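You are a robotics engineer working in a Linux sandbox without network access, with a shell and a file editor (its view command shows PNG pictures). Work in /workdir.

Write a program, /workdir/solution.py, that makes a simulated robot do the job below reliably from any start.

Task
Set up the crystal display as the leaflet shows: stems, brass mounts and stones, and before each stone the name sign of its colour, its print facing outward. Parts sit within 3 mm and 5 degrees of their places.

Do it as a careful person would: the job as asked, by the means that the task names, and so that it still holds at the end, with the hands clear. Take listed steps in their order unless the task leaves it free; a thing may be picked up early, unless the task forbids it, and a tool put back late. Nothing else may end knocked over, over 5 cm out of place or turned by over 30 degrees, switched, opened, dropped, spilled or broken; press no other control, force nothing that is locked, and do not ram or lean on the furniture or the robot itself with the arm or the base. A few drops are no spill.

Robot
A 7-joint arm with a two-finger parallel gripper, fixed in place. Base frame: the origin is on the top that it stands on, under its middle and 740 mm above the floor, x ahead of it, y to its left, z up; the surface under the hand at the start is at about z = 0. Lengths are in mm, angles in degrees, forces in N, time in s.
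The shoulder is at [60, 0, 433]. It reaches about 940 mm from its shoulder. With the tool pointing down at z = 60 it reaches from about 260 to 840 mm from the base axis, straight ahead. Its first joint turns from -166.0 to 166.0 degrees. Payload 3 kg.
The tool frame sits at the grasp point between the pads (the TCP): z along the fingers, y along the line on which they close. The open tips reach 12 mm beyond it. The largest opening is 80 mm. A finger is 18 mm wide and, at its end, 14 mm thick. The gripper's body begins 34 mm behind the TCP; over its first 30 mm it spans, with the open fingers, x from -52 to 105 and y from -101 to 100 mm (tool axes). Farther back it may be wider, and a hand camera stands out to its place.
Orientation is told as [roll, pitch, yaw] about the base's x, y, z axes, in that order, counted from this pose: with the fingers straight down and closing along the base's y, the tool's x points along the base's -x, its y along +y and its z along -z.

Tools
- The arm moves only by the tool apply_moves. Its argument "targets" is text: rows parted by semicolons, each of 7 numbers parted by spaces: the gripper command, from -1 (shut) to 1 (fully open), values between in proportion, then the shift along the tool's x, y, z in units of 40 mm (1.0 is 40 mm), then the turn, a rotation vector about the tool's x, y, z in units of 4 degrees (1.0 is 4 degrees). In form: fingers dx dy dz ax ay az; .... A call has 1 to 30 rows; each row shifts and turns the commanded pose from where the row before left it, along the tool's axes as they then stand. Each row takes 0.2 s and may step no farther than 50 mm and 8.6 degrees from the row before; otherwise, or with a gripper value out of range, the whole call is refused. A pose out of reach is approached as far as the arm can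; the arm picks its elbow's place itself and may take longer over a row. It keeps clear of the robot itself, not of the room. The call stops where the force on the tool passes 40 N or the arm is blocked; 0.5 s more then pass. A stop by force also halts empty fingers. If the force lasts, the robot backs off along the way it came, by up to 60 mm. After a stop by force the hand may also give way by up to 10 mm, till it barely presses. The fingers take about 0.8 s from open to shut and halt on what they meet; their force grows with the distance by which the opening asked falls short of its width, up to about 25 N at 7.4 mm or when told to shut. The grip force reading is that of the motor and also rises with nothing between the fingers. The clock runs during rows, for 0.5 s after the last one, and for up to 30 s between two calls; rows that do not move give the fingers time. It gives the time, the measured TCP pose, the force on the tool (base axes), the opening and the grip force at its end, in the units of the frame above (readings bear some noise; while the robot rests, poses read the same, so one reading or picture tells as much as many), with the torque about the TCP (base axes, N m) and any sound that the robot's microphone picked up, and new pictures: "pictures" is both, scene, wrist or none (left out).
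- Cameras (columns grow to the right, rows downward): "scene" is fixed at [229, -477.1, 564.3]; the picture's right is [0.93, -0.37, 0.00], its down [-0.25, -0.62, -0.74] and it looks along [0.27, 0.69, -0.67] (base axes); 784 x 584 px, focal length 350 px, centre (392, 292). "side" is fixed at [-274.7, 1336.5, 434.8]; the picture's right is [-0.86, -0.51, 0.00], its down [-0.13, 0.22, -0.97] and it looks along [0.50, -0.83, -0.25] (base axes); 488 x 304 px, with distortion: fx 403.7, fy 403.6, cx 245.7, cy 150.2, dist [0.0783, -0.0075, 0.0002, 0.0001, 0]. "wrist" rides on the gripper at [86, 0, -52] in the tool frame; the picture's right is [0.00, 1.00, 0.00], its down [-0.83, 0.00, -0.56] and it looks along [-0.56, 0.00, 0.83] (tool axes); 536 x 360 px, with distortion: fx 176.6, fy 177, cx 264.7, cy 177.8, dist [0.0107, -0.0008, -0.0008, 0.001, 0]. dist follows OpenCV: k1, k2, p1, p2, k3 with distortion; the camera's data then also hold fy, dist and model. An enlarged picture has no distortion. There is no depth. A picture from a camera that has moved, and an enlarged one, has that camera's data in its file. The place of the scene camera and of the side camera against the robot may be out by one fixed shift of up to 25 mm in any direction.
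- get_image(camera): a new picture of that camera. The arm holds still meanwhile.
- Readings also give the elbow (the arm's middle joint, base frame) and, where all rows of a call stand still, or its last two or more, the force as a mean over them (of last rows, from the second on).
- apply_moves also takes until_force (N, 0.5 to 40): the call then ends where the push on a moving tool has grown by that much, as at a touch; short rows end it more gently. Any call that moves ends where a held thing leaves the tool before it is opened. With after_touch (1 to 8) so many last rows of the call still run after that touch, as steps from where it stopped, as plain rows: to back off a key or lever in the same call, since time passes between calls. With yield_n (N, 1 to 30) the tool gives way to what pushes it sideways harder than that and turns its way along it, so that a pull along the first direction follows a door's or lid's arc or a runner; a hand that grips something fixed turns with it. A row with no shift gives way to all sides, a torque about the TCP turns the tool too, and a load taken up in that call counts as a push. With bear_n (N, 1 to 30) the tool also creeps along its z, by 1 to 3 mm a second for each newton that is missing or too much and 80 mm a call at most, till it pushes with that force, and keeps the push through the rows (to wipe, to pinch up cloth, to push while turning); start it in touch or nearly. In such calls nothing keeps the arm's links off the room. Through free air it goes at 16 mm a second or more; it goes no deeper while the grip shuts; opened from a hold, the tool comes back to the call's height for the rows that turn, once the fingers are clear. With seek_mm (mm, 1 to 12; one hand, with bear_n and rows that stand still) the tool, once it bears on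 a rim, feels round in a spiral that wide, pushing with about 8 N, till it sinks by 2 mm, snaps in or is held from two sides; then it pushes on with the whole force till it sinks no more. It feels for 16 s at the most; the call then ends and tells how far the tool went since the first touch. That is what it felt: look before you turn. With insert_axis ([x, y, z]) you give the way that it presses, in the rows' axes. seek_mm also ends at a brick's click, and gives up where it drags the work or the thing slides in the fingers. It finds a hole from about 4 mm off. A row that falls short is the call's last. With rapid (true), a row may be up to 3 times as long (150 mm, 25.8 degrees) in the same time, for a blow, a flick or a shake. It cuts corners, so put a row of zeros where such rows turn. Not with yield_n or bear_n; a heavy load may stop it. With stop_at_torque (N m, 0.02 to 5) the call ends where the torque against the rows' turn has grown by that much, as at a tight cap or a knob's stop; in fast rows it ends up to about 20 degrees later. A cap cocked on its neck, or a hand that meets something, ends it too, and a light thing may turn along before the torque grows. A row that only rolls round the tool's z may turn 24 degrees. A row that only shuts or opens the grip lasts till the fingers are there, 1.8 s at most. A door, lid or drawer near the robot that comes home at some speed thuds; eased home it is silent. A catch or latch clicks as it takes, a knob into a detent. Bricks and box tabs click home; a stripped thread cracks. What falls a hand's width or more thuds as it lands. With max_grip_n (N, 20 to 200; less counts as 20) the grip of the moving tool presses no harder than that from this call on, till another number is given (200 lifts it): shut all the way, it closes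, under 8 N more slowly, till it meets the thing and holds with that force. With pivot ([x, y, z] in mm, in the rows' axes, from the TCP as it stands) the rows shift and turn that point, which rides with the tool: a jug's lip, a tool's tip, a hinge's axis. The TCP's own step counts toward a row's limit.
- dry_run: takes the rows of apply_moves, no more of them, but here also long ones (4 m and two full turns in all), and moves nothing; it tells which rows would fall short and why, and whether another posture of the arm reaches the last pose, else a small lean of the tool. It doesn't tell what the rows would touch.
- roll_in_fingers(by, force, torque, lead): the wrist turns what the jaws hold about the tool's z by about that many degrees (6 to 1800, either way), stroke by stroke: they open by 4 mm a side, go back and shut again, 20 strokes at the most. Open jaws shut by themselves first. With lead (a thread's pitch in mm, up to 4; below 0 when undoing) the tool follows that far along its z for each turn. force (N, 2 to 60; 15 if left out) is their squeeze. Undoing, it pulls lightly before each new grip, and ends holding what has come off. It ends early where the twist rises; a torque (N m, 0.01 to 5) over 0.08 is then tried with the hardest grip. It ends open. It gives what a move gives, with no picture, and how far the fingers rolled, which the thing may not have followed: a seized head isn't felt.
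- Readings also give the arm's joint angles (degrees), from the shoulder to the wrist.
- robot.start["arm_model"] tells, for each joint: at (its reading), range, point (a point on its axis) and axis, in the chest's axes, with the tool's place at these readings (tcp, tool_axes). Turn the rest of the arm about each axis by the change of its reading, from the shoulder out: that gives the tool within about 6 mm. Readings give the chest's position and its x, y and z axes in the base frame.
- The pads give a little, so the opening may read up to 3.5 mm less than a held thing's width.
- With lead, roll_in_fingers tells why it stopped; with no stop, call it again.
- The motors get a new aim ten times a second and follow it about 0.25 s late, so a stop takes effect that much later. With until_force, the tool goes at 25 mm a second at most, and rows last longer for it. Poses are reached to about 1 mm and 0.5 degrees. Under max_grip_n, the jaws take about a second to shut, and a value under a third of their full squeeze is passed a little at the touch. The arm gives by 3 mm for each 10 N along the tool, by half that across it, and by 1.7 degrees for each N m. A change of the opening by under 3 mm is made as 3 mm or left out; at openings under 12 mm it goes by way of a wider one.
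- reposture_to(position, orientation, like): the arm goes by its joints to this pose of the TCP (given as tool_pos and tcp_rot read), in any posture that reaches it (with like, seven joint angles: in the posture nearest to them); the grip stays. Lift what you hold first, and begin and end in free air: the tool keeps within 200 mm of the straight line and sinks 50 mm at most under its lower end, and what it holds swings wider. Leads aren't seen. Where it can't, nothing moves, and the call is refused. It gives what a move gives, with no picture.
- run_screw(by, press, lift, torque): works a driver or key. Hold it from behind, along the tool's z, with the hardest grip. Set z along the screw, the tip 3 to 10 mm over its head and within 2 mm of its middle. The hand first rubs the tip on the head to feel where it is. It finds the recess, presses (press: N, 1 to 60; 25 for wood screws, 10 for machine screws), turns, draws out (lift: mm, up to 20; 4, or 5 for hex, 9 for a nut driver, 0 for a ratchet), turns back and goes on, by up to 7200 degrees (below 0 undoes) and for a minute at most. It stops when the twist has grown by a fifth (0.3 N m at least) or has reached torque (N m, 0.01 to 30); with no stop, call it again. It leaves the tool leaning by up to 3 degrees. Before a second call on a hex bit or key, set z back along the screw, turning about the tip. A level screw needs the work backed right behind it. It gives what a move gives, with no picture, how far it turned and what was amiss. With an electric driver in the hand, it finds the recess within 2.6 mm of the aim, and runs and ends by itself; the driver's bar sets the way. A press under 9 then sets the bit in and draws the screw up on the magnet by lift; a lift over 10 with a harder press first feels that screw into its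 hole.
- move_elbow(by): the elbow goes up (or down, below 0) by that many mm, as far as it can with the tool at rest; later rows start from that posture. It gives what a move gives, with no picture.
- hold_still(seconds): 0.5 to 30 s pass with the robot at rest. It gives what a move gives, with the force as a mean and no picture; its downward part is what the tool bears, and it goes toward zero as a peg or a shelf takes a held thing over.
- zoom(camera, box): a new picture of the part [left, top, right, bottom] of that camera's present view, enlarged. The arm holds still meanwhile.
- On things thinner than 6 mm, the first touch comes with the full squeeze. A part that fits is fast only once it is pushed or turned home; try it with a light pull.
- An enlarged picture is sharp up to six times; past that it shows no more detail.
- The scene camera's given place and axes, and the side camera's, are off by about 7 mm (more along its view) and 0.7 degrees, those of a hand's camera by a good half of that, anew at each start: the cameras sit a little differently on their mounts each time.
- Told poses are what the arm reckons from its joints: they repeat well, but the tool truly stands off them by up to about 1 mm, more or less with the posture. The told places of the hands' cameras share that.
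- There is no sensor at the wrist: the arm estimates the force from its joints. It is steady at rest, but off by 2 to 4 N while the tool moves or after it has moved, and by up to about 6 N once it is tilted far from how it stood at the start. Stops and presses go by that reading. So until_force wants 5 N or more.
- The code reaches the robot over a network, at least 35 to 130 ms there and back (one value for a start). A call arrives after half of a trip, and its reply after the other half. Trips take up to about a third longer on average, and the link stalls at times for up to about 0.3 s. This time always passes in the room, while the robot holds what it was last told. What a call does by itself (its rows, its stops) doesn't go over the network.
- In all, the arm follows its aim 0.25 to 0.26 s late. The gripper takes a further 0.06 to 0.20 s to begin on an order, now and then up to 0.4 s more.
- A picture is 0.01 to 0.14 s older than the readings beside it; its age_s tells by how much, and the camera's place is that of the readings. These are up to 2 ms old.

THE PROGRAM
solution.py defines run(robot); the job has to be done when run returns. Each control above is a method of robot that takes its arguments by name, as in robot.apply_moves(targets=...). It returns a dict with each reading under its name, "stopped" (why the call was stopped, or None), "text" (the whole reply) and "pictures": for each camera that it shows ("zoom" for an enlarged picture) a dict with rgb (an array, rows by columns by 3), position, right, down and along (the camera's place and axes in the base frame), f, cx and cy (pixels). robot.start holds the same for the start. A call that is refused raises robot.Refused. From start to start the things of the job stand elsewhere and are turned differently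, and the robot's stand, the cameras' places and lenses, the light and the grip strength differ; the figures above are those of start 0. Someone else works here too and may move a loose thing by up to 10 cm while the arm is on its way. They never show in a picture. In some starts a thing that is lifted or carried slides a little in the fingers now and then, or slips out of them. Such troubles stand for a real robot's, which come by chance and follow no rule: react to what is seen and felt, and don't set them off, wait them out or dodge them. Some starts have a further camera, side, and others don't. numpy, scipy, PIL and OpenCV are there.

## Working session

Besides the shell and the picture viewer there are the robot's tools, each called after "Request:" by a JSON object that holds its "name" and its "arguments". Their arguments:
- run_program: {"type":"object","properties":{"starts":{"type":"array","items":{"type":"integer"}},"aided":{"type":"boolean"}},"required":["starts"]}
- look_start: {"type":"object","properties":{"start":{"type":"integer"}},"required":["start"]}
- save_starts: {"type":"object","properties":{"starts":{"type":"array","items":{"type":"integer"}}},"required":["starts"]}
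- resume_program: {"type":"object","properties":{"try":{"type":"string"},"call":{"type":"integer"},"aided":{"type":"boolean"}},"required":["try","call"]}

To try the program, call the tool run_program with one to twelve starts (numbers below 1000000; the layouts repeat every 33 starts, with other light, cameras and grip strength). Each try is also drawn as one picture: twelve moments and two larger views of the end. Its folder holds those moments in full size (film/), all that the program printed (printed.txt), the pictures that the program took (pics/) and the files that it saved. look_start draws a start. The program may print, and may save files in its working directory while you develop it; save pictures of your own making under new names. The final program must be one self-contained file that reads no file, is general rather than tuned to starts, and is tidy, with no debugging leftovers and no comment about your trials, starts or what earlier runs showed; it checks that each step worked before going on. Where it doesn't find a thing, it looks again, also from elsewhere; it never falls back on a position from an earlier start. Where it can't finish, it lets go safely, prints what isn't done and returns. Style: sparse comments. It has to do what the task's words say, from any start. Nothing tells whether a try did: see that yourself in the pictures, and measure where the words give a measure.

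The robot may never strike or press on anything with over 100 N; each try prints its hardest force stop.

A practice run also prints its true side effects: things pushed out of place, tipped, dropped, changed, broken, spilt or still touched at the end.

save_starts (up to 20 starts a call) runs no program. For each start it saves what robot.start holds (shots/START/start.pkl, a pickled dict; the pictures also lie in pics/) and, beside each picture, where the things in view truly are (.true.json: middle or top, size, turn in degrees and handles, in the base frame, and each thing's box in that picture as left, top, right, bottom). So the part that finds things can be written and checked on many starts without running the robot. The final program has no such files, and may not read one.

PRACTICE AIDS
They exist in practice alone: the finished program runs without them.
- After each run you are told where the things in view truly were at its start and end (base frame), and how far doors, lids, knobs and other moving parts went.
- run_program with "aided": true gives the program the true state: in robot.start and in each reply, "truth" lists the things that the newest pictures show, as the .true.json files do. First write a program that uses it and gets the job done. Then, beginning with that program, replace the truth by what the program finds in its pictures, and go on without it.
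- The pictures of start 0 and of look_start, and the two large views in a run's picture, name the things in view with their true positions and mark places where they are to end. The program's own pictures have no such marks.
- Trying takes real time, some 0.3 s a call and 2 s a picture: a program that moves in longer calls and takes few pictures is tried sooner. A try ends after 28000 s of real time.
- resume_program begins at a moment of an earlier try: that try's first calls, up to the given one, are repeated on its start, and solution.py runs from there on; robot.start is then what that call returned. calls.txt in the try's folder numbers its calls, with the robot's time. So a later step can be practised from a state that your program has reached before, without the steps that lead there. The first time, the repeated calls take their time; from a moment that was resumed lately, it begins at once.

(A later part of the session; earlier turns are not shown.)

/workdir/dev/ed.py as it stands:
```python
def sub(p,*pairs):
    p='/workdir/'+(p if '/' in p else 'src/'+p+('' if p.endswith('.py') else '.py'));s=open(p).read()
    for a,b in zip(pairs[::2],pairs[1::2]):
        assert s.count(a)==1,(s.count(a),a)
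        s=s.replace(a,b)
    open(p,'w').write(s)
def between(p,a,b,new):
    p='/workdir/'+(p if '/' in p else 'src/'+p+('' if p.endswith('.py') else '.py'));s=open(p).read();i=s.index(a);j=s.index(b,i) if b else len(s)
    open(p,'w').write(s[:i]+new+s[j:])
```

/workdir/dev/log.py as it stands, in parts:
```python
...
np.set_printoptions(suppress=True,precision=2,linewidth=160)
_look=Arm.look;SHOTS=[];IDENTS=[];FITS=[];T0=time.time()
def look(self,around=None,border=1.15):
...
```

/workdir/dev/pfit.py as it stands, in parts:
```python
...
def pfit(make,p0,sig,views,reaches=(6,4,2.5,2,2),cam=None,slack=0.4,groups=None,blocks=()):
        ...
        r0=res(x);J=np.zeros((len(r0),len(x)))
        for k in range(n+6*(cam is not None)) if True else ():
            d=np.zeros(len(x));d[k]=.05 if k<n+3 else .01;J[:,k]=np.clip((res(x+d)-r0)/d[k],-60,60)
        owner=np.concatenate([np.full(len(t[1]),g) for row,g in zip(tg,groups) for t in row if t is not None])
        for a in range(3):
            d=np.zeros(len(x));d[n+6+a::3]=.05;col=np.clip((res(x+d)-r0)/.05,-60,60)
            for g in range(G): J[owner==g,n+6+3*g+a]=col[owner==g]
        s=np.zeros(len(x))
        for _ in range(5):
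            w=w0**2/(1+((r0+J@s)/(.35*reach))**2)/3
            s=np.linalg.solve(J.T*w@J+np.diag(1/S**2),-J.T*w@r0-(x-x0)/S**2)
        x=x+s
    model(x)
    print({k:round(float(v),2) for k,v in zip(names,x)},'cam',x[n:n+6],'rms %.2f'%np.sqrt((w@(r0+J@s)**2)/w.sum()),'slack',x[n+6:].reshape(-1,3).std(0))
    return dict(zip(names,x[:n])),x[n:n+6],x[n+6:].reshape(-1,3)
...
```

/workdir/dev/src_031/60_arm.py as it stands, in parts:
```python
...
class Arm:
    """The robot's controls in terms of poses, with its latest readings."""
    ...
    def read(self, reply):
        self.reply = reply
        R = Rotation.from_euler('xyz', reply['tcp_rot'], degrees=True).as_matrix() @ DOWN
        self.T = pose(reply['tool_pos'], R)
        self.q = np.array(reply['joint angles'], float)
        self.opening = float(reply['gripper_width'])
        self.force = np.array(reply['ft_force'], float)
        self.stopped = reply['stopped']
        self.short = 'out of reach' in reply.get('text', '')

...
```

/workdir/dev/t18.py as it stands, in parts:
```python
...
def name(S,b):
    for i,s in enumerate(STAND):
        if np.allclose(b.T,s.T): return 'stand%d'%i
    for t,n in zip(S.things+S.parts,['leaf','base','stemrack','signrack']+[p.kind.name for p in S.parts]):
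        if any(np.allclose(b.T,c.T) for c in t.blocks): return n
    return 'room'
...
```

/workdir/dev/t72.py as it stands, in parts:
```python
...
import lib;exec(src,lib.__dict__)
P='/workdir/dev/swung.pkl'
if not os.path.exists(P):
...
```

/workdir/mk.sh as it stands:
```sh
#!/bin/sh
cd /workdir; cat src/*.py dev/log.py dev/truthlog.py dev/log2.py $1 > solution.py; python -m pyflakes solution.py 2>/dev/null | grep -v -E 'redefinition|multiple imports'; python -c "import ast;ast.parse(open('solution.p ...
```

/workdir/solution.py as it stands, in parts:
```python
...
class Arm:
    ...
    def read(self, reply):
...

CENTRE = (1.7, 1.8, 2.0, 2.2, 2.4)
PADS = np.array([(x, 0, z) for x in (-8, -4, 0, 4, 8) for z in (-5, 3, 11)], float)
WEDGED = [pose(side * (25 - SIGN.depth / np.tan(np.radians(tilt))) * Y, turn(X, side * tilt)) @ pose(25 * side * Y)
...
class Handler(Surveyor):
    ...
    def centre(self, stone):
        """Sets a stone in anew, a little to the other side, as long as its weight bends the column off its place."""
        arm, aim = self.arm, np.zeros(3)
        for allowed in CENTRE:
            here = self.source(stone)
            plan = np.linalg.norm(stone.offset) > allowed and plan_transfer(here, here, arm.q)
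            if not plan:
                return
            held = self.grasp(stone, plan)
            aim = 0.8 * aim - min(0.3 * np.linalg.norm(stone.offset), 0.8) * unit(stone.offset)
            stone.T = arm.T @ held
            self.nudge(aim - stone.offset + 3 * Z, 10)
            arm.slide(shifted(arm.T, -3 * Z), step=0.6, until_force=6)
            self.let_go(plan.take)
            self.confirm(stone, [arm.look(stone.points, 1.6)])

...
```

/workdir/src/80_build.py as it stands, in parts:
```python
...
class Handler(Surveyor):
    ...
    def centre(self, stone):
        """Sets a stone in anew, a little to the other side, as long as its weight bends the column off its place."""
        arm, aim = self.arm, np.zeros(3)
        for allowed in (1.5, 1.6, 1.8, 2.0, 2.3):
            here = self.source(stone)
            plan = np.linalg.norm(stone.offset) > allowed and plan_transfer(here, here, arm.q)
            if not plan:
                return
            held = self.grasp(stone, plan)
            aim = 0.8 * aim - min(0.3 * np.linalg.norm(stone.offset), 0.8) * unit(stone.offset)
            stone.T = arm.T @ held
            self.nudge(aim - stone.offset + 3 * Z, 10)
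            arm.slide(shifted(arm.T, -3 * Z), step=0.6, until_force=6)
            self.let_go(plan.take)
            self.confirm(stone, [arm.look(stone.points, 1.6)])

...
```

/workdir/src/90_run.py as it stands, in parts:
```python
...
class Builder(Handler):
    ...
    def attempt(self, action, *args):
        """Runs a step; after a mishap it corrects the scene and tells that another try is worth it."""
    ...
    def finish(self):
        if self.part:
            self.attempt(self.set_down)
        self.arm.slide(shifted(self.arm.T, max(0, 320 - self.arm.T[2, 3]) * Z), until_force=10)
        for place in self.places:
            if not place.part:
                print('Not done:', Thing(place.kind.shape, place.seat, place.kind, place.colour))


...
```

```bash
cd /workdir && cat > /tmp/ed1.py <<'EOF'
import sys; sys.path.insert(0,'/workdir/dev')
from ed import *
sub('80_build','''CENTRE = (1.7, 1.8, 2.0, 2.2, 2.4)
''','','for allowed in CENTRE:','for allowed in (1.5, 1.6, 1.8, 2.0, 2.3):')
EOF
python /tmp/ed1.py; grep -n "CENTRE" src/*.py; cat src/70_job.py
```

```text
# ---------------------------------------------------------------- looking over the table

class Trouble(Exception):
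    """A step did not work as planned."""


class Mishap(Trouble):
    what = ''

    def __init__(self, part):
        super().__init__('the %s %s' % (part, self.what))
        self.part = part


class Missing(Mishap):
    what = 'is not where it was'


class Askew(Mishap):
    what = 'sits askew'


FOUND = 0.45
SURVEY = np.array([0, -34, 0, 142, 0, 82, 0.0])
LETTERED = 0.2


def convincing(score, overlap):
    """Whether a part is there, by the score of its edges and the overlap of its outline."""
    return score * overlap > 0.25 and (score > FOUND or overlap > 0.8)


class Surveyor:
    """Moves the wrist camera about and keeps the scene up to date."""

    def __init__(self, robot):
        self.arm = Arm(robot)
        self.scene, self.views, self.rng = None, [], np.random.default_rng(0)
        self.part = self.grip = self.held = self.taken = self.meant = None
        self.last_seen, self.lost, self.failed = {}, [], []

    def balls(self):
        balls = hand_balls(self.arm.opening)
        return np.r_[balls, balls_of(self.part.shape, self.held)] if self.part else balls

    def gripping(self):
        return -min(3.8, self.grip.width / 2) < self.arm.opening - self.grip.width < 2.5

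    def check_grip(self):
        part = self.part
        if part:
            part.T = self.arm.T @ self.held
            if not self.gripping():
                self.arm.open_to(0)
            if self.arm.opening < min(3.0, self.grip.width / 2):
                self.part = None
                raise Missing(part)

    def follow(self, way):
        for a, b in zip(way, way[1:]):
            for q in np.linspace(a, b, int(np.ceil((abs(b - a) / [45, 35, 45, 35, 50, 50, 120]).max())) + 1)[1:]:
                there = self.arm.hop(q)
                self.check_grip()
                if not there or np.linalg.norm(link_frames([q, self.arm.q])[0][:, 3:5].T @ [1, -1], axis=0).max() > 45:
                    return False
        return True

    def travel(self, q):
        arm = self.arm
        for _ in range(10):
            blocks = self.scene.blocks(self.part) + self.scene.room
            way = Router(self.balls(), blocks, [self.scene.low]).route(arm.q, q)
            if way and self.follow(way):
                return
            if arm.stopped:
                raise Trouble('stopped on the way: %s' % arm.stopped)
            if not way and (arm.T[2, 3] > 300 or not arm.slide(shifted(arm.T, 30 * Z), until_force=15)):
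                break
        if arm.miss(tool_pose(q)) > 6:
            raise Trouble('found no way')

    def see(self, pts, distance=260.0, wish=along(-Z, 70), stay=0.0, border=1.15):
        """A picture of some points, wide if no border is given; the arm stays if it sees them from near enough."""
        eye = self.arm.T @ CAMERA
        c = apply(inv(eye), pts)
        near = [b.moved(self.arm.T).grown(4) for b in hand_blocks(self.arm.opening)] + STAND
        inner = (pts + 3 * pts.mean(0)) / 4
        if not ((abs(c[:, :2]) < c[:, 2:] * [1.4, 0.95]).all() and np.linalg.norm(c, axis=1).mean() < stay
                and not any(b.hides(eye[:3, 3], pts).any() for b in near)
                and not any(b.grown(6).hides(eye[:3, 3], inner).any() for b in self.scene.blocks())):
            q = plan_view(self.scene, pts, distance, self.arm.q, self.balls(), wish)
            if q is None:
                raise Trouble('found no place to look from')
            self.travel(q)
        return self.arm.look(pts if border else None, border)

    def sweep(self, near=None, known=(), reach=540.0, nooks=False):
        """Wide pictures of what the known views don't show of the mat, those near a point first."""
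        scene = self.scene
        pts = mat_grid(scene.table, 10, 35.0, 25).reshape(-1, 3)
        for thing in scene.things[1:] if nooks else ():
            x, y, _ = thing.shape.blocks[0].half
            rim = apply(thing.T, frame(-x - 6, x + 6, -y - 6, y + 6, 6))
            top = level_grid(thing.T, (10 - x, x), (10 - y, y), thing.shape.height + 5, 30.0)
            pts = np.r_[pts, top.reshape(-1, 3), np.linspace(rim, np.roll(rim, 1, 0), 8, False).reshape(-1, 3)]
        pts = pts[np.min([b.distance(pts) for b in scene.blocks()], 0) > (4 if nooks else 25)]
        pts = pts[(apply(inv(scene.leaflet.T), pts)[:, 0] < 0) | (abs(apply(inv(scene.leaflet.T), pts)[:, 1]) > 230)]
        pts = pts[PLATE.grown(-30 * nooks * (X + Y)).distance(pts + 75 * Z) > 0]
        apart = np.linalg.norm(pts[:, None] - pts, axis=-1)

        def hidden(view):
            return ~view.sees(pts, scene.blocks()) | (np.linalg.norm(pts - view.eye, axis=1) > reach)

        todo, tries = np.all([np.ones(len(pts), bool)] + [hidden(v) for v in known], 0), np.zeros(len(pts))
        while todo.any():
            crowd = (apart < 110) @ todo.astype(int)
            merit = crowd if near is None else 4 * np.minimum(crowd, 15) - np.linalg.norm(pts - near, axis=1)
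            k = np.where(todo, merit, -np.inf).argmax()
            if near is None and crowd[k] < 8:
                return
            patch = pts[todo & (apart[k] < 110)]
            tries += apart[k] < 60
            todo &= tries < 1 + nooks
            try:
                view = self.see(patch, 290 if nooks else 340, border=None)
            except Trouble:
                continue
            todo &= hidden(view)
            yield view

    def survey(self):
        arm = self.arm
        heading = np.degrees(np.arctan2(*(arm.T[:3, 3] - SHOULDER)[1::-1]))
        arm.hop(np.r_[heading, SURVEY[1:]])
        for heading in np.linspace(-90, 90, 7)[::1 if heading < 0 else -1]:
            if arm.hop(np.r_[heading, SURVEY[1:]]):
                self.views.append(arm.look())
        self.scene = Scene(self.views)

    def calibrate(self):
        base = self.scene.base
        views = [self.see(base.points, far, along(base.T[:3, :3] @ way))
                 for far, way in ((260, (1, 0, -1.2)), (300, (0, 1, -3)), (240, (-1, 0, -2)), (300, (0, -1, -1.2)))]
        for spread in ((12, 12, 8, 3), (2, 2, 2, 1)):
            fits = [fit(BASE, base.T, [v], FREE[[0, 1, 2, 5]], spread, STAND) for v in views]
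            good = [k for k, f in enumerate(fits) if f.score > 0.45]
            if len(good) < 3:
                raise Trouble('the base is not where it seemed')
            self.arm.error, base.T = calibrate([views[k] for k in good], [fits[k].T for k in good],
                                               self.arm.error, STAND)
            for view in self.views + views:
                view.mount(self.arm.error)
        self.views += list(self.sweep(known=self.views + views, reach=800.0))
        self.scene = Scene(self.views + views)
        self.scene.base.T = base.T

    def refit(self, thing, views, spread, blocks=None):
        blocks = self.scene.blocks(thing) if blocks is None else blocks
        return fit(thing.shape, thing.T, views, level_ways(thing.shape, thing.T), spread, blocks)

    def find_again(self, thing):
        """Looks for a rack or the base that is not where it seemed."""
        scene, views = self.scene, []
        for view in self.sweep(thing.middle):
            views.append(view)
            found = find_block(thing.shape, views, scene.table, scene.mat, scene.blocks(thing, *scene.parts))
            if found.score > 0.62 and found.seen > 0.6:
                flip = thing.shape is not BASE and found.T[:3, 0] @ thing.T[:3, 0] < 0
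                thing.T = found.T @ upright(0, 0, 0, 180 * flip)
                return
        raise Trouble('a rack or the base was not found')

    def see_rack(self, rack, height, wish):
        for again in (False, True):
            if again:
                self.find_again(rack)
            view = self.see(np.r_[rack.points, rack.points + (height - rack.shape.height) * Z], 300, wish())
            found = self.refit(rack, [view], (10, 10, 4))
            if found.score > 0.5:
                rack.T = found.T
                return view
        raise Trouble('a rack was not found')

    def count_stems(self):
        rack = self.scene.stem_rack

        def wish():
            return along(rack.T[:3, 0] * np.sign(rack.T[:3, 0] @ (rack.middle - SHOULDER)) - 1.2 * Z, 25)

        view = self.see_rack(rack, 135, wish)
        merits = np.zeros((len(STEM_SEATS), len(STEM_LENGTHS)))
        for (i, seat), (length, kind) in itertools.product(enumerate(STEM_SEATS), STEMS.items()):
            found = fit(kind.shape, rack.T @ seat, [view], FREE[[0, 1, 3, 4]], (1, 1, 1, 1), rack.blocks)
            merits[i, np.equal(STEM_LENGTHS, length)] = (found.score - 0.4) * (length - 15)
        for i, k in zip(*optimize.linear_sum_assignment(-merits)):
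            kind = STEMS[STEM_LENGTHS[k]]
            self.scene.parts.append(Thing(kind.shape, STEM_SEATS[i], kind, holder=rack))

    def count_signs(self):
        rack = self.scene.sign_rack
        if rack.T[:3, 0] @ self.scene.table[:3, 0] < 0:
            rack.T = rack.T @ upright(0, 0, 0, 180)
        signs = [Thing(SIGN.shape, seat, SIGN, holder=rack) for seat in SIGN_SEATS]
        self.scene.parts += signs
        view = self.see_rack(rack, 45, lambda: facing(-rack.T[:3, 0]))
        misses = []
        for sign in signs:
            miss = self.print_misses(sign, view)
            for _ in range(2):
                if miss is None:
                    miss = self.print_misses(sign, self.see(sign.points, 250, facing(-sign.T[:3, 0])))
                if miss is None:
                    sign.local = sign.seat = sign.seat @ upright(0, 0, 0, 180)
            sign.unread = miss is None
            misses.append(np.zeros(len(TINTS)) if sign.unread else miss)
        for i, k in zip(*optimize.linear_sum_assignment(misses)):
            signs[i].colour = list(TINTS)[k]

    def band(self, sign, view, low, high):
        """The colours of a band across a sign's front, if the view shows it."""
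        y, z = np.meshgrid(np.linspace(-19.5, 19.5, 27), np.linspace(low, high, 15))
        pts = apply(sign.T, np.c_[np.full(y.size, -2), y.ravel(), z.ravel()])
        pts = pts[view.sees(pts, self.scene.blocks(sign))]
        return view.colours(pts) if len(pts) > 100 and unit(sign.middle - view.eye) @ sign.T[:3, 0] > 0.22 else None

    def lettering(self, sign, view):
        """How strongly light and dark alternate where a sign's name should be."""
        bands = [self.band(sign, view, z, z + 5) for z in (17, 19.5, 22)]
        ripples = [abs(np.diff(np.log(rgb.sum(1) + 40), 2)) for rgb in bands if rgb is not None]
        return max((np.percentile(ripple, 70) for ripple in ripples), default=0.0)

    def print_misses(self, sign, view):
        """How far the ground colour of a sign's front is from that of each print, or None if no print shows."""
        rgb = self.band(sign, view, 14, 30)
        if rgb is None:
            return None
        r, g, b = np.log((rgb + 6) / (self.scene.mat + 6)).T
        misses = ((np.median([r - b, 2 * g - r - b], 1) - list(TINTS.values())) ** 2).sum(1)
        return misses if misses[:-1].min() < 0.08 or self.lettering(sign, view) > LETTERED else None

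    def read_sign(self, sign, views):
        """Turns a sign's pose over to where the views show its name; an unread one is taken to face away."""
        readings = []
        for T in [sign.T] + [sign.T @ SIGN.shape.over(axis) for axis in (Z, X, Y)]:
            sign.T = T
            readings.append(max(((self.lettering(sign, v), v, T) for v in views), key=lambda r: r[0]))
        lettering, view, sign.T = max(readings, key=lambda r: r[0])
        misses = self.print_misses(sign, view)
        if lettering > LETTERED and misses is not None:
            others = [p.colour for p in self.scene.parts if p.kind is SIGN and p is not sign]
            sign.colour = min((miss, c) for miss, c in zip(misses, TINTS) if c not in others)[1]
            sign.unread = False
        else:
            sign.T = min(readings if sign.unread else readings[:1], key=lambda r: r[0])[2]

    def read_leaflet(self):
        leaflet = self.scene.leaflet
        lower = frame(0, SHEET_HEIGHT / 2, -SHEET_WIDTH / 2, SHEET_WIDTH / 2, 0)
        for far, aside in ((330, 0), (300, 0.4), (300, -0.4), (420, 0)):
            view = self.see(apply(leaflet.T @ SHEET, lower), far, along(leaflet.T[:3, :3] @ [1, aside, -0.9], 25))
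            leaflet.T = self.refit(leaflet, [view], (12, 12, 2)).T
            design = read_design(view, leaflet.T)
            if design:
                return design
        raise Trouble('the leaflet could not be read')

    def forget(self, part):
        for thing in [p for p in self.scene.parts if p.rests_on(part)]:
            self.last_seen[thing.kind.name, thing.colour] = thing.middle
            self.lost.append((thing.kind, thing.colour))
            self.scene.parts.remove(thing)

    def twin(self, thing):
        twins = [p for p in self.scene.parts if p.kind is thing.kind and p.colour and p.colour == thing.colour]
        return twins[0] if twins else None

    def notice(self, view):
        """Adds the upright mounts and stones that a view shows unaccounted for; tells whether there were any."""
        scene, news = self.scene, False
        for blob in [b for b in Backdrop(scene, view).blobs() if b.grain < 2.5][:6]:
            score, thing = scene.explain(blob, [view])
            if score < 0.42 or any(np.linalg.norm(p.middle - thing.middle) < 15 for p in scene.parts):
                continue
            twin = self.twin(thing)
            if twin:
                if twin.holder or twin is self.part or self.shown(twin, view):
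                    continue
                scene.parts.remove(twin)
            scene.parts.append(thing)
            news = True
        return news

    def shown(self, part, view):
        """Whether a wide view shows something in a loose part's place, or None if that is out of its sight."""
        pts = (part.points[::3] + part.middle) / 2
        if not view.sees(pts, [b.grown(3) for b in self.scene.blocks(part)]).all():
            return None
        return bool((stands_out(view.colours(pts), self.scene.mat_in(view)) > 0.5).mean() >= 0.25)

    def miss(self, view):
        """Forgets the loose parts nearby that a wide view doesn't show in their places."""
        scene, count = self.scene, len(self.scene.parts)
        for part in [p for p in scene.parts if not p.holder and np.linalg.norm(p.middle - view.eye) < 330]:
            if self.shown(part, view) is False:
                self.forget(part)
        return len(scene.parts) < count

    def gather(self, views):
        """Takes a closer look at whatever stands on the mat unaccounted for."""
        scene, spots = self.scene, []
        for blob in sorted((b for v in views for b in Backdrop(scene, v).blobs()), key=lambda b: b.grain):
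            spot = blob.view.on_level(blob.uv, 22)[0]
            if all(np.linalg.norm(spot - s) > 35 for _, s in spots):
                score, thing = scene.explain(blob, views)
                if score > 0.12:
                    spots.append((score, thing.middle))
        for _, spot in sorted(spots, key=lambda s: (s[0] < 0.28, np.arctan2(s[1][1], s[1][0]))):
            if self.scene.missing() and all(np.linalg.norm(p.middle - spot) > 25 for p in scene.parts):
                self.notice(self.see(spot + corners(box((-45, -45, -25), (45, 45, 40))), 330, stay=600))

    def identify(self, spot, wanted):
        """Looks at a spot from three sides and adds the wanted part that is there, however it lies."""
        scene, backdrops = self.scene, []
        border = 1 + max(kind.shape.radius for kind, _ in wanted) / 22
        for _ in range(3):
            wish = unlike([spot - b.view.eye for b in backdrops])
            backdrops.append(Backdrop(scene, self.see(spot + ring(25, 0, 8), 230, wish, border=border)))
        found = [(scene.pose_of(kind, spot, backdrops), kind, colour) for kind, colour in wanted]
        (score, overlap, T), kind, colour = max(found, key=lambda f: f[0][0] * f[0][1])
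        thing = Thing(kind.shape, T, kind, colour)
        known = any(b.distance(thing.middle) < 1 for p in scene.parts if p.kind is kind for b in p.blocks)
        if convincing(score, overlap) and not known:
            if kind is SIGN:
                self.read_sign(thing, [b.view for b in backdrops])
            scene.parts.append(thing)

    def search(self, kind, colour):
        """Looks for a part, from where it was last seen outward; tells whether it turned up."""
        before, spots = self.scene.missing().count((kind, colour)), []
        near = self.last_seen.get((kind.name, colour), self.scene.base.middle) * [1, 1, 0]
        for view in self.sweep(near, reach=420.0, nooks=True):
            self.miss(view)
            for blob in Backdrop(self.scene, view).blobs(on_wood=True)[:4]:
                wanted = [w for k, w in enumerate(self.scene.missing())
                          if may_be(*w, blob.colour) and w not in self.scene.missing()[:k]]
                if (wanted and blob.grain < 3 and COVERED.distance(blob.spot) > 0
                        and all(np.linalg.norm(blob.spot - s) > 25 for s in spots)):
                    spots.append(blob.spot)
                    with contextlib.suppress(Trouble):
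                        self.identify(blob.spot, wanted)
                if self.scene.missing().count((kind, colour)) < before:
                    return True
        return False

    def recover(self):
        """Looks for what has just gone astray, which may lie in the way."""
        while self.lost and not self.part:
            wanted = self.lost.pop()
            if wanted in self.scene.missing():
                self.search(*wanted)

    def take_stock(self):
        self.survey()
        self.calibrate()
        self.count_stems()
        design = self.read_leaflet()
        self.count_signs()
        self.gather(self.views)
        for view in self.sweep(self.scene.base.middle, self.views) if self.scene.missing() else ():
            self.gather([view])
            if not self.scene.missing():
                break
        self.lost = self.scene.missing()
        self.recover()
        return design
```

```bash
cd /workdir && cat > dev/lint.py <<'EOF'
import ast,re,glob,collections
src=''.join(open(f).read() for f in sorted(glob.glob('/workdir/src/*.py')));tree=ast.parse(src)
for n,l in enumerate(src.split('\n'),1):
    if len(l)>120 or l!=l.rstrip(): print('long',n,len(l),l[:60])
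words=collections.Counter(re.findall(r'\w+',src))
for node in ast.walk(tree):
    if isinstance(node,(ast.FunctionDef,ast.ClassDef)) and words[node.name]<2 and not node.name.startswith('__'): print('unused def',node.name)
    if isinstance(node,(ast.Import,ast.ImportFrom)):
        for a in node.names:
            if words[(a.asname or a.name)]<2: print('unused import',a.name)
    if isinstance(node,ast.Attribute) and isinstance(node.ctx,ast.Store):
        if not any(isinstance(m,ast.Attribute) and m.attr==node.attr and isinstance(m.ctx,ast.Load) for m in ast.walk(tree)): print('unused attr',node.attr)
    if isinstance(node,ast.FunctionDef):
        st={m.id for m in ast.walk(node) if isinstance(m,ast.Name) and isinstance(m.ctx,ast.Store)}|{a.arg for a in node.args.args}
        ld={m.id for m in ast.walk(node) if isinstance(m,ast.Name) and isinstance(m.ctx,ast.Load)}
        u=st-ld-{'_','self'}
        if u: print('unused local',node.name,u)
for node in tree.body:
    if isinstance(node,ast.Assign):
        for m in ast.walk(node):
            if isinstance(m,ast.Name) and isinstance(m.ctx,ast.Store) and words[m.id]<2: print('unused const',m.id)
import builtins
defs={m.id for m in ast.walk(tree) if isinstance(m,ast.Name) and isinstance(m.ctx,ast.Store)}|{m.name for m in ast.walk(tree) if isinstance(m,(ast.FunctionDef,ast.ClassDef,ast.ExceptHandler))}|{m.arg for m in ast.walk(tree) if isinstance(m,ast.arg)}|{(a.asname or a.name) for m in ast.walk(tree) if isinstance(m,(ast.Import,ast.ImportFrom)) for a in m.names}|set(dir(builtins))
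print('undefined',{m.id for m in ast.walk(tree) if isinstance(m,ast.Name)}-defs)
print([l.strip() for l in src.split('\n') if 'print(' in l and 'def ' not in l]);print([l.strip()[:100] for l in src.split('\n') if '#' in l])
EOF
python dev/lint.py; cat src/*.py > solution.py; head -30 solution.py
```

```text
unused local blobs {'count'}
unused attr reply
unused attr force
undefined set()
["print('Trouble:', trouble)", "print('Not done:', Thing(place.kind.shape, place.seat, place.kind, place.colour))", "print('Not done:', trouble)"]
['# ---------------------------------------------------------------- poses', '# ---------------------------------------------------------------- arm kinematics', '# ---------------------------------------------------------------- pictures', '# ---------------------------------------------------------------- shapes', "# The base's frame: x from its front to its back, y to the left, origin under the middle.", "# How warm and how green each sign's print is against the grey mat; brass is like the last.", '# ---------------------------------------------------------------- fitting shapes to edges', '# ---------------------------------------------------------------- the layout of the table', '# ---------------------------------------------------------------- what stands where', '# ---------------------------------------------------------------- reading the leaflet', '# ---------------------------------------------------------------- keeping clear', "# Balls (x, y, z, radius) that cover the arm, by link, and the hand, in the tool's frame.", '# ---------------------------------------------------------------- choosing grasps', '# ---------------------------------------------------------------- driving the arm', '# ----------------------------------------------------------------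 looking over the table', '# ---------------------------------------------------------------- carrying parts', '# ---------------------------------------------------------------- the job']
import contextlib
import itertools
from typing import NamedTuple

import cv2
import numpy as np
from scipy import ndimage, optimize, signal
from scipy.spatial import ConvexHull, KDTree
from scipy.spatial.transform import Rotation

# ---------------------------------------------------------------- poses

X, Y, Z = np.eye(3)
DOWN = np.diag([-1.0, 1.0, -1.0])


def unit(v):
    v = np.asarray(v, float)
    return v / np.maximum(np.linalg.norm(v, axis=-1, keepdims=True), 1e-12)


def turn(axis, deg):
    return Rotation.from_rotvec(np.asarray(axis, float) * deg, degrees=True).as_matrix()


def pose(p=(0, 0, 0), R=None):
    T = np.eye(4)
    T[:3, 3] = p
    if R is not None:
        T[:3, :3] = R
```

```bash
cd /workdir && grep -n "count" src/47_scene.py | head; cat > /tmp/ed1.py <<'EOF'
import sys; sys.path.insert(0,'/workdir/dev')
from ed import *
sub('60_arm','''        self.reply = reply
''','','''        self.force = np.array(reply['ft_force'], float)
''','')
sub('dev/log.py','''_look=Arm.look;''','''_read=Arm.read
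def read(self,reply): self.reply=reply;self.force=np.array(reply['ft_force'],float);_read(self,reply)
Arm.read=read
_look=Arm.look;''')
sub('90_run','''        if self.part:
            self.attempt(self.set_down)
''','''        for _ in range(5):
            if self.part:
                self.attempt(self.set_down)
''')
sub('10_kin','''import contextlib
''','''"""Sets up the crystal display as the leaflet shows it: signs, stems, mounts, stones.

Everything is found with the wrist camera, by fitting known shapes to edges. Each part is measured before it is taken,
in the fingers and in its seat; one that has been moved or has fallen is searched for and taken up again."""

import contextlib
''')
EOF
python /tmp/ed1.py; cat src/47_scene.py
```

```text
6:    """A shape at a pose, which is counted from its holder if it sits in one."""
95:    """Whether a part can show that colour; brass counts as yellow."""
176:        """Patches of one colour that no known thing accounts for, the largest first."""
185:            count, labels, stats, middles = cv2.connectedComponentsWithStats(np.uint8(ndimage.binary_fill_holes(mask)))
202:def trace(scene, shape, spot, backdrops, resting, count=240):
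203:    """Unlike poses, the best first, at which a shape near a spot covers what the backdrops don't account for.
219:    R = laid_down(shape, Rotation.random(count, rng))
220:    p = spot + rng.normal(0, 0.4 * shape.radius, (count, 3)) * [1, 1, 0.3]
223:        steps = rng.normal(0, size, (count, 6)) * ([1, 1, 0, 0, 0, 1] if resting else rng.integers(0, 2, (count, 6)))
228:            order = np.argsort(-best)[np.arange(count) % (count * 3 // 4)]


# ---------------------------------------------------------------- what stands where

class Thing:
    """A shape at a pose, which is counted from its holder if it sits in one."""

    def __init__(self, shape, T, kind=None, colour=None, holder=None):
        self.shape, self.kind, self.colour = shape, kind, colour
        self.holder, self.local, self.seat = holder, T, T if holder else None
        self.drift, self.trials, self.unread = np.zeros(3), 0, False

    @property
    def root(self):
        return self.holder.root if self.holder else self

    @property
    def home(self):
        """The pose if it and all under it sit true in their seats."""
        return self.holder.home @ self.seat if self.holder else self.local

    @property
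    def sway(self):
        """How far the top of a seated part is to the side of where it should be."""
        return apply(self.T - self.home, self.shape.height * Z) * [1, 1, 0]

    @property
    def offset(self):
        """How far its middle is."""
        return apply(self.T - self.home, self.shape.middle) * [1, 1, 0]

    @property
    def fallen(self):
        return lean_of(self.T) > 30 or (not self.holder and (self.T[2, 3] > 5 or self.kind.name in ('sign', 'stem')))

    def rests_on(self, other):
        return self is other or bool(self.holder and self.holder.rests_on(other))

    @property
    def T(self):
        return self.holder.T @ self.local if self.holder else self.local

    @T.setter
    def T(self, T):
        self.local = inv(self.holder.T) @ T if self.holder else T

    @property
    def blocks(self):
        return [b.moved(self.T) for b in self.shape.blocks]

    @property
    def points(self):
        return apply(self.T, self.shape.points)

    @property
    def middle(self):
        return apply(self.T, self.shape.middle)

    def __str__(self):
        size = '%d mm ' % self.shape.height if self.kind.name == 'stem' else ''
        return size + (self.colour + ' ' if self.colour else '') + self.kind.name


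def hue_and_chroma(rgb, grey):
    level = np.float32((rgb + 6) / (grey + 6))
    hue = cv2.cvtColor(level.reshape(-1, 1, 3), cv2.COLOR_RGB2HSV)[:, 0, 0].reshape(level.shape[:-1])
    return hue, np.ptp(np.log(level), axis=-1)


def hue_misses(hue):
    return abs(wrap(np.asarray(hue)[..., None] - np.array(list(HUES.values()))))


def silhouette(shape, T, view, corner=(0, 0), size=None):
    mask = np.zeros((view.size if size is None else size)[::-1], np.uint8)
    for body in shape.bodies:
        uv = np.int32(8 * (view.project(apply(T, body)) - corner))
        cv2.fillConvexPoly(mask, cv2.convexHull(uv), 1, shift=3)
    return mask > 0


def ways_in(axes, T, picks):
    """Twists of a thing at T that shift it along, or turn it about, the axes of another frame."""
    rel = inv(axes) @ T
    R, p = rel[:3, :3], rel[:3, 3]
    ways = np.block([[R, np.zeros((3, 3))], [np.radians(np.cross(np.eye(3), p)) @ R, R]])
    return ways[picks]


def level_ways(shape, T):
    return ways_in(pose(apply(T, shape.middle)), T, [0, 1, 5])


def may_be(kind, colour, seen):
    """Whether a part can show that colour; brass counts as yellow."""
    return seen == colour or (seen == 'yellow' and kind.name != 'stone')


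class Blob(NamedTuple):
    view: View
    mask: np.ndarray
    filled: np.ndarray
    free: np.ndarray
    colour: str
    uv: np.ndarray
    spot: np.ndarray
    grain: float

    def overlap(self, shape, T):
        reach = int(95 / self.grain)
        low = np.maximum(self.uv.astype(int) - reach, 0)
        high = np.minimum(self.uv.astype(int) + reach, self.view.size)
        cut = np.s_[low[1]:high[1], low[0]:high[0]]
        drawn = silhouette(shape, T, self.view, low, high - low) & self.free[cut]
        hits = (drawn & self.mask[cut]).sum() * 0.4 + (drawn & self.filled[cut]).sum() * 0.6
        return hits / max((drawn | self.mask[cut]).sum(), 1)


class Backdrop:
    """What a view should show of the mat and the wooden blocks, and where it shows something else."""

    def __init__(self, scene, view, *without):
        self.view = view
        u, v = np.meshgrid(*[np.arange(0, n, 2) + 0.5 for n in view.size])
        ground = view.on_level(np.c_[u.ravel(), v.ravel()], 0)
        face, depth = np.where(scene.on_mat(ground, 3), 0, -1), np.ones(len(ground))
        wooden, clear = scene.things[1:], np.ones(len(ground), bool)
        for k, block in enumerate(scene.tops()):
            at = block.entry(view.eye, ground)
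            hit = at < depth
            pts = apply(inv(block.T), view.eye + at[hit, None] * (ground[hit] - view.eye))
            face[hit], depth[hit] = 1 + 3 * k + (abs(pts) - block.half).argmax(1), at[hit]
            clear &= ~block.grown(3.5).hides(view.eye, ground)
        holes = [box(loop.min(0) - 2, loop.max(0) + 2).moved(t.T) for t in wooden for loop in t.shape.loops]
        others = scene.blocks(*wooden, *without) + [b.moved(view.tool) for b in hand_blocks(view.opening)]
        for block in holes + [b.grown(3.5) for b in others]:
            i = np.nonzero(face >= 0)[0]
            face[i[block.entry(view.eye, ground[i]) < depth[i]]] = -1
        self.face, self.depth, clear = (
            a.reshape(u.shape).repeat(2, 0).repeat(2, 1)[:view.size[1], :view.size[0]]
            for a in (face, np.float32(depth * np.linalg.norm(ground - view.eye, axis=1)), clear))
        self.bare = clear & (self.face == 0)
        self.grey = mat_colour(view.smooth[self.bare]) if self.bare.sum() > 400 else scene.mat
        self.grain = np.median(self.depth) / view.focal[0]
        self.odd = self.oddness(scene.mat)
        self.patches = cv2.connectedComponents(np.uint8(ndimage.binary_opening(self.odd, np.ones((3, 3)))))[1]
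        proof = np.where(self.odd, 1, np.where(self.face == 0, -1, -0.4)) * (self.face >= 0)
        self.proof = cv2.GaussianBlur(np.float32(proof), (0, 0), max(1.0, 1.5 / self.grain))

    def oddness(self, mat):
        rgb, odd = self.view.smooth, self.face >= 0
        slack = np.ones((2 * int(2.5 / self.grain + 1.5) + 1,) * 2, np.uint8)
        for k in np.unique(self.face[odd]):
            near = cv2.dilate(np.uint8(self.face == k), slack) > 0
            for usual in [np.median(rgb[self.face == k], 0)] if k else [self.grey, mat]:
                d = np.log((rgb[near] + 6) / (usual + 6))
                if k:
                    warm, green = d[:, 0] - d[:, 2], d[:, 1] - (d[:, 0] + d[:, 2]) / 2
                    odd[near] &= (warm > 0.3) | (warm < -0.6) | (abs(green) > 0.12) | (d.min(1) > 0.3)
                else:
                    odd[near] &= (np.ptp(d, axis=1) > 0.33 - 0.3 * np.minimum(d.max(1), 0)) | (d.min(1) > 0.83)
        return odd

    def backs(self, pts):
        """From -1 to 1, how far the view bears out that something is at each point."""
        uv = self.view.project(pts)
        open_to_view = np.linalg.norm(pts - self.view.eye, axis=-1) < self.view.sample(uv, self.depth) + 3
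        return self.view.sample(uv, self.proof) * (open_to_view & self.view.inside(uv))

    def overlap(self, shape, T):
        drawn = silhouette(shape, T, self.view) & (self.face >= 0)
        patch = np.isin(self.patches, np.unique(self.patches[drawn])) & (self.patches > 0)
        return (drawn & patch).sum(), (drawn | patch).sum()

    def blobs(self, on_wood=False):
        """Patches of one colour that no known thing accounts for, the largest first."""
        view, names = self.view, list(HUES)
        free = self.face >= 0 if on_wood else self.bare
        hue, chroma = hue_and_chroma(view.smooth, self.grey)
        which = np.where(chroma > 0.2, hue_misses(hue).argmin(-1), names.index('yellow'))
        filled = ndimage.binary_fill_holes(free & self.odd)
        found = []
        for k, colour in enumerate(names):
            mask = ndimage.binary_opening(filled & (which == k), np.ones((2, 2)))
            count, labels, stats, middles = cv2.connectedComponentsWithStats(np.uint8(ndimage.binary_fill_holes(mask)))
            for i in np.nonzero(stats[1:, cv2.CC_STAT_AREA] > 12)[0] + 1:
                ray = view.rays(middles[i])[0]
                far = np.median(self.depth[labels == i]) - 12 / max(-ray[2], 0.3)
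                grain = far / view.focal[0]
                if stats[i, cv2.CC_STAT_AREA] * grain ** 2 > (130 if on_wood else 260):
                    found.append(Blob(view, labels == i, filled, free, colour, middles[i], view.eye + far * ray, grain))
        return sorted(found, key=lambda b: -b.mask.sum() * b.grain ** 2)


def laid_down(shape, R):
    """Turns that are each carried on by the least amount that brings a face of the shape to the bottom."""
    faces = shape.faces @ R.as_matrix().transpose(0, 2, 1)
    lowest = faces[np.arange(len(faces)), faces[:, :, 2].argmin(1)]
    return Rotation.from_rotvec(unit(np.cross(lowest, -Z)) * np.arccos(np.clip(-lowest[:, 2:], -1, 1))) * R


def trace(scene, shape, spot, backdrops, resting, count=240):
    """Unlike poses, the best first, at which a shape near a spot covers what the backdrops don't account for.

    If it is resting, it lies on one of its faces on the top under it."""
    rng, skin = np.random.default_rng(0), shape.skin(56) - shape.middle
    probes = np.concatenate([skin * (1 + by / np.maximum(abs(skin), 3)) for by in (-2, 3)])
    weights = np.repeat([1, -0.5], len(skin)) / len(skin)
    blocks = [b for b in scene.blocks() + scene.room if b.distance(spot) < shape.radius + 40]

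    def worth(R, p):
        axes = R.as_matrix().transpose(0, 2, 1)
        if resting:
            p[:, 2] = scene.top_under(p) - (skin @ axes)[:, :, 2].min(1)
        gap = np.min([b.distance(skin[:24] @ axes + p[:, None]).min(1) for b in blocks], 0)
        proof = np.mean([b.backs(probes @ axes + p[:, None]) @ weights for b in backdrops], 0)
        return proof - 0.02 * np.minimum(abs(gap), 8)

    R = laid_down(shape, Rotation.random(count, rng))
    p = spot + rng.normal(0, 0.4 * shape.radius, (count, 3)) * [1, 1, 0.3]
    best = worth(R, p)
    for k, size in enumerate(np.geomspace(1.5, 0.1, 80 if resting else 160)):
        steps = rng.normal(0, size, (count, 6)) * ([1, 1, 0, 0, 0, 1] if resting else rng.integers(0, 2, (count, 6)))
        other, elsewhere = Rotation.from_rotvec(steps[:, 3:] * 11 / shape.radius) * R, p + 7 * steps[:, :3]
        new = worth(other, elsewhere)
        R[new > best], p[new > best], best = other[new > best], elsewhere[new > best], np.maximum(new, best)
        if k % 20 == 19:
            order = np.argsort(-best)[np.arange(count) % (count * 3 // 4)]
            R, p, best = R[order], p[order], best[order]
    poses = []
    for i in np.argsort(-best):
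        T = pose(p[i], R[i].as_matrix()) @ pose(-shape.middle)
        pts = apply(T, skin + shape.middle)
        if all(angle(T[:3, 2], U[:3, 2]) > 20 or tree.query(pts)[0].max() > 9 for U, tree in poses):
            poses.append((T, KDTree(pts)))
        if len(poses) == 12:
            break
    return sorted((T for T, _ in poses), key=lambda T: -overlap_of(shape, T, backdrops))[:3]


def overlap_of(shape, T, backdrops):
    both, either = np.sum([b.overlap(shape, T) for b in backdrops], 0)
    return both / max(either, 1)


class Scene:
    """The table with its fixed things and the parts found so far."""

    def __init__(self, views):
        table, self.mat = find_table(views)
        self.table = table.T
        self.things, self.parts = [Thing(LEAFLET, find_leaflet(views, self.table, self.mat).T)], []
        for shape in (BASE, STEM_RACK, SIGN_RACK):
            self.things.append(Thing(shape, find_block(shape, views, self.table, self.mat, self.blocks()).T))
        self.leaflet, self.base, self.stem_rack, self.sign_rack = self.things
        self.room = [under(0), box((MAT_HALF[0] + 12, -2000, 0), (2000, 2000, 2000)).moved(self.table)]

    @property
    def low(self):
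        """The hand travels over this, as a part whose place is not known may even stand on a rack."""
        return under(max([68] + [kind.shape.height + STEM_RACK.height for kind, _ in self.missing()]))

    def missing(self):
        """The parts whose place is not known, as kind and colour."""
        wanted = list(INVENTORY)
        for part in self.parts:
            if (part.kind, part.colour) in wanted:
                wanted.remove((part.kind, part.colour))
        return wanted

    def tops(self):
        return [t.blocks[0] for t in self.things[1:]] + [LEAFLET_FOOT.moved(self.leaflet.T)]

    def top_under(self, pts):
        return np.max([(b.T[2, 3] + b.half[2]) * (b.distance(pts * [1, 1, 0] + b.T[2, 3] * Z) < 0)
                       for b in self.tops()], 0)

    def blocks(self, *without):
        return STAND + [b for t in self.things + self.parts if t not in without for b in t.blocks]

    @contextlib.contextmanager
    def supposing(self, moves):
        """Puts things, for a while, at other poses or into other holders and seats."""
        before = {thing: (thing.holder, thing.local) for thing in moves}
        for thing, where in moves.items():
            thing.holder, thing.local = where if isinstance(where, tuple) else (None, where)
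        try:
            yield
        finally:
            for thing, where in before.items():
                thing.holder, thing.local = where

    def on_mat(self, pts, border=0.0):
        return (abs(apply(inv(self.table), pts)[..., :2]) < MAT_HALF - border).all(-1)

    def mat_in(self, view):
        pts = mat_grid(self.table, 0, 12.0, 10).reshape(-1, 3)
        pts = pts[view.sees(pts, self.blocks())]
        return mat_colour(view.colours(pts)) if len(pts) > 30 else self.mat

    def explain(self, blob, views):
        """The mount or stone, upright on the mat, that fits a blob best, with the score of that fit."""
        best = 0.0, None
        for kind, colour in LOOSE:
            if may_be(kind, colour, blob.colour):
                shape = kind.shape
                x, y, _ = blob.view.on_level(blob.uv, shape.middle[2])[0]
                T = max((upright(x, y, 0, yaw) for yaw in np.arange(0, 360 / len(kind.turns), 15)),
                        key=lambda T: blob.overlap(shape, T))
                middle = apply(T, shape.middle)
                near = sorted(views, key=lambda v: np.linalg.norm(v.eye - middle) / v.focal[0])
                near = [v for v in near if v.sees(middle[None], self.blocks())[0]][:3] or [blob.view]
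                found = fit(shape, T, near, level_ways(shape, T), (12, 12, 12), self.blocks())
                thing = Thing(shape, found.T, kind, colour)
                best = max(best, (found.score * blob.overlap(shape, found.T), thing), key=lambda b: b[0])
        return best

    def pose_of(self, kind, spot, backdrops):
        """How a part near a spot lies: the edges' score, the outline's overlap and the pose."""
        shape, views, blocks = kind.shape, [b.view for b in backdrops], self.blocks()

        def refined(T, spread):
            ways = ways_in(pose(apply(T, shape.middle), T[:3, :3]), T, range(6))
            found = fit(shape, T, views, ways, spread, blocks, lengthwise=True)
            return found.score * min(1, found.seen / 0.8), overlap_of(shape, found.T, backdrops), found.T

        def merit(guess):
            return guess[0] * (0.5 + guess[1])

        wide = (4, 4, 5, 10, 10, 10 if kind is SIGN else 180 / len(kind.turns))
        guesses = [refined(T, wide) for flat in (True, False) for T in trace(self, shape, spot, backdrops, flat)]
        T = max(guesses, key=merit)[2]
        guesses += [refined(T @ shape.over(axis), wide) for axis in (X, Y, Z)]
        score, overlap, T = refined(max(guesses, key=merit)[2], (2, 2, 2, 4, 4, 4))
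        return score, overlap, self.settled(kind, T)

    def settled(self, kind, T):
        """The pose laid flat on the top under it, if it nearly is so; a round part gets its y level."""
        shape, middle = kind.shape, apply(T, kind.shape.middle)
        R = laid_down(shape, Rotation.from_matrix(T[None, :3, :3])).as_matrix()[0]
        flat = pose(middle, R) @ pose(-shape.middle)
        flat = shifted(flat, (self.top_under(middle) - apply(flat, shape.points)[:, 2].min()) * Z)
        if np.linalg.norm(apply(flat - T, shape.points), axis=1).max() < 3:
            T = flat
        return T @ upright(0, 0, 0, np.degrees(np.arctan2(T[2, 1], T[2, 0])) * kind.round)
```

```bash
cd /workdir && sed -i 's/            count, labels, stats, middles = cv2/            _, labels, stats, middles = cv2/' src/47_scene.py && sed -i 's/"""How far its middle is."""/"""How far its middle is to the side of where it should be."""/' src/47_scene.py && python dev/lint.py | head -3; cat src/*.py > solution.py; python -c "import solution" && echo fine; cp solution.py dev/clean_043.py
```

```text
undefined set()
["print('Trouble:', trouble)", "print('Not done:', Thing(place.kind.shape, place.seat, place.kind, place.colour))", "print('Not done:', trouble)"]
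['# ---------------------------------------------------------------- poses', '# ---------------------------------------------------------------- arm kinematics', '# ---------------------------------------------------------------- pictures', '# ---------------------------------------------------------------- shapes', "# The base's frame: x from its front to its back, y to the left, origin under the middle.", "# How warm and how green each sign's print is against the grey mat; brass is like the last.", '# ---------------------------------------------------------------- fitting shapes to edges', '# ---------------------------------------------------------------- the layout of the table', '# ---------------------------------------------------------------- what stands where', '# ---------------------------------------------------------------- reading the leaflet', '# ---------------------------------------------------------------- keeping clear', "# Balls (x, y, z, radius) that cover the arm, by link, and the hand, in the tool's frame.", '# ---------------------------------------------------------------- choosing grasps', '# ---------------------------------------------------------------- driving the arm', '# ---------------------------------------------------------------- looking over the table', '# ---------------------------------------------------------------- carrying parts', '# ---------------------------------------------------------------- the job']
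fine
```

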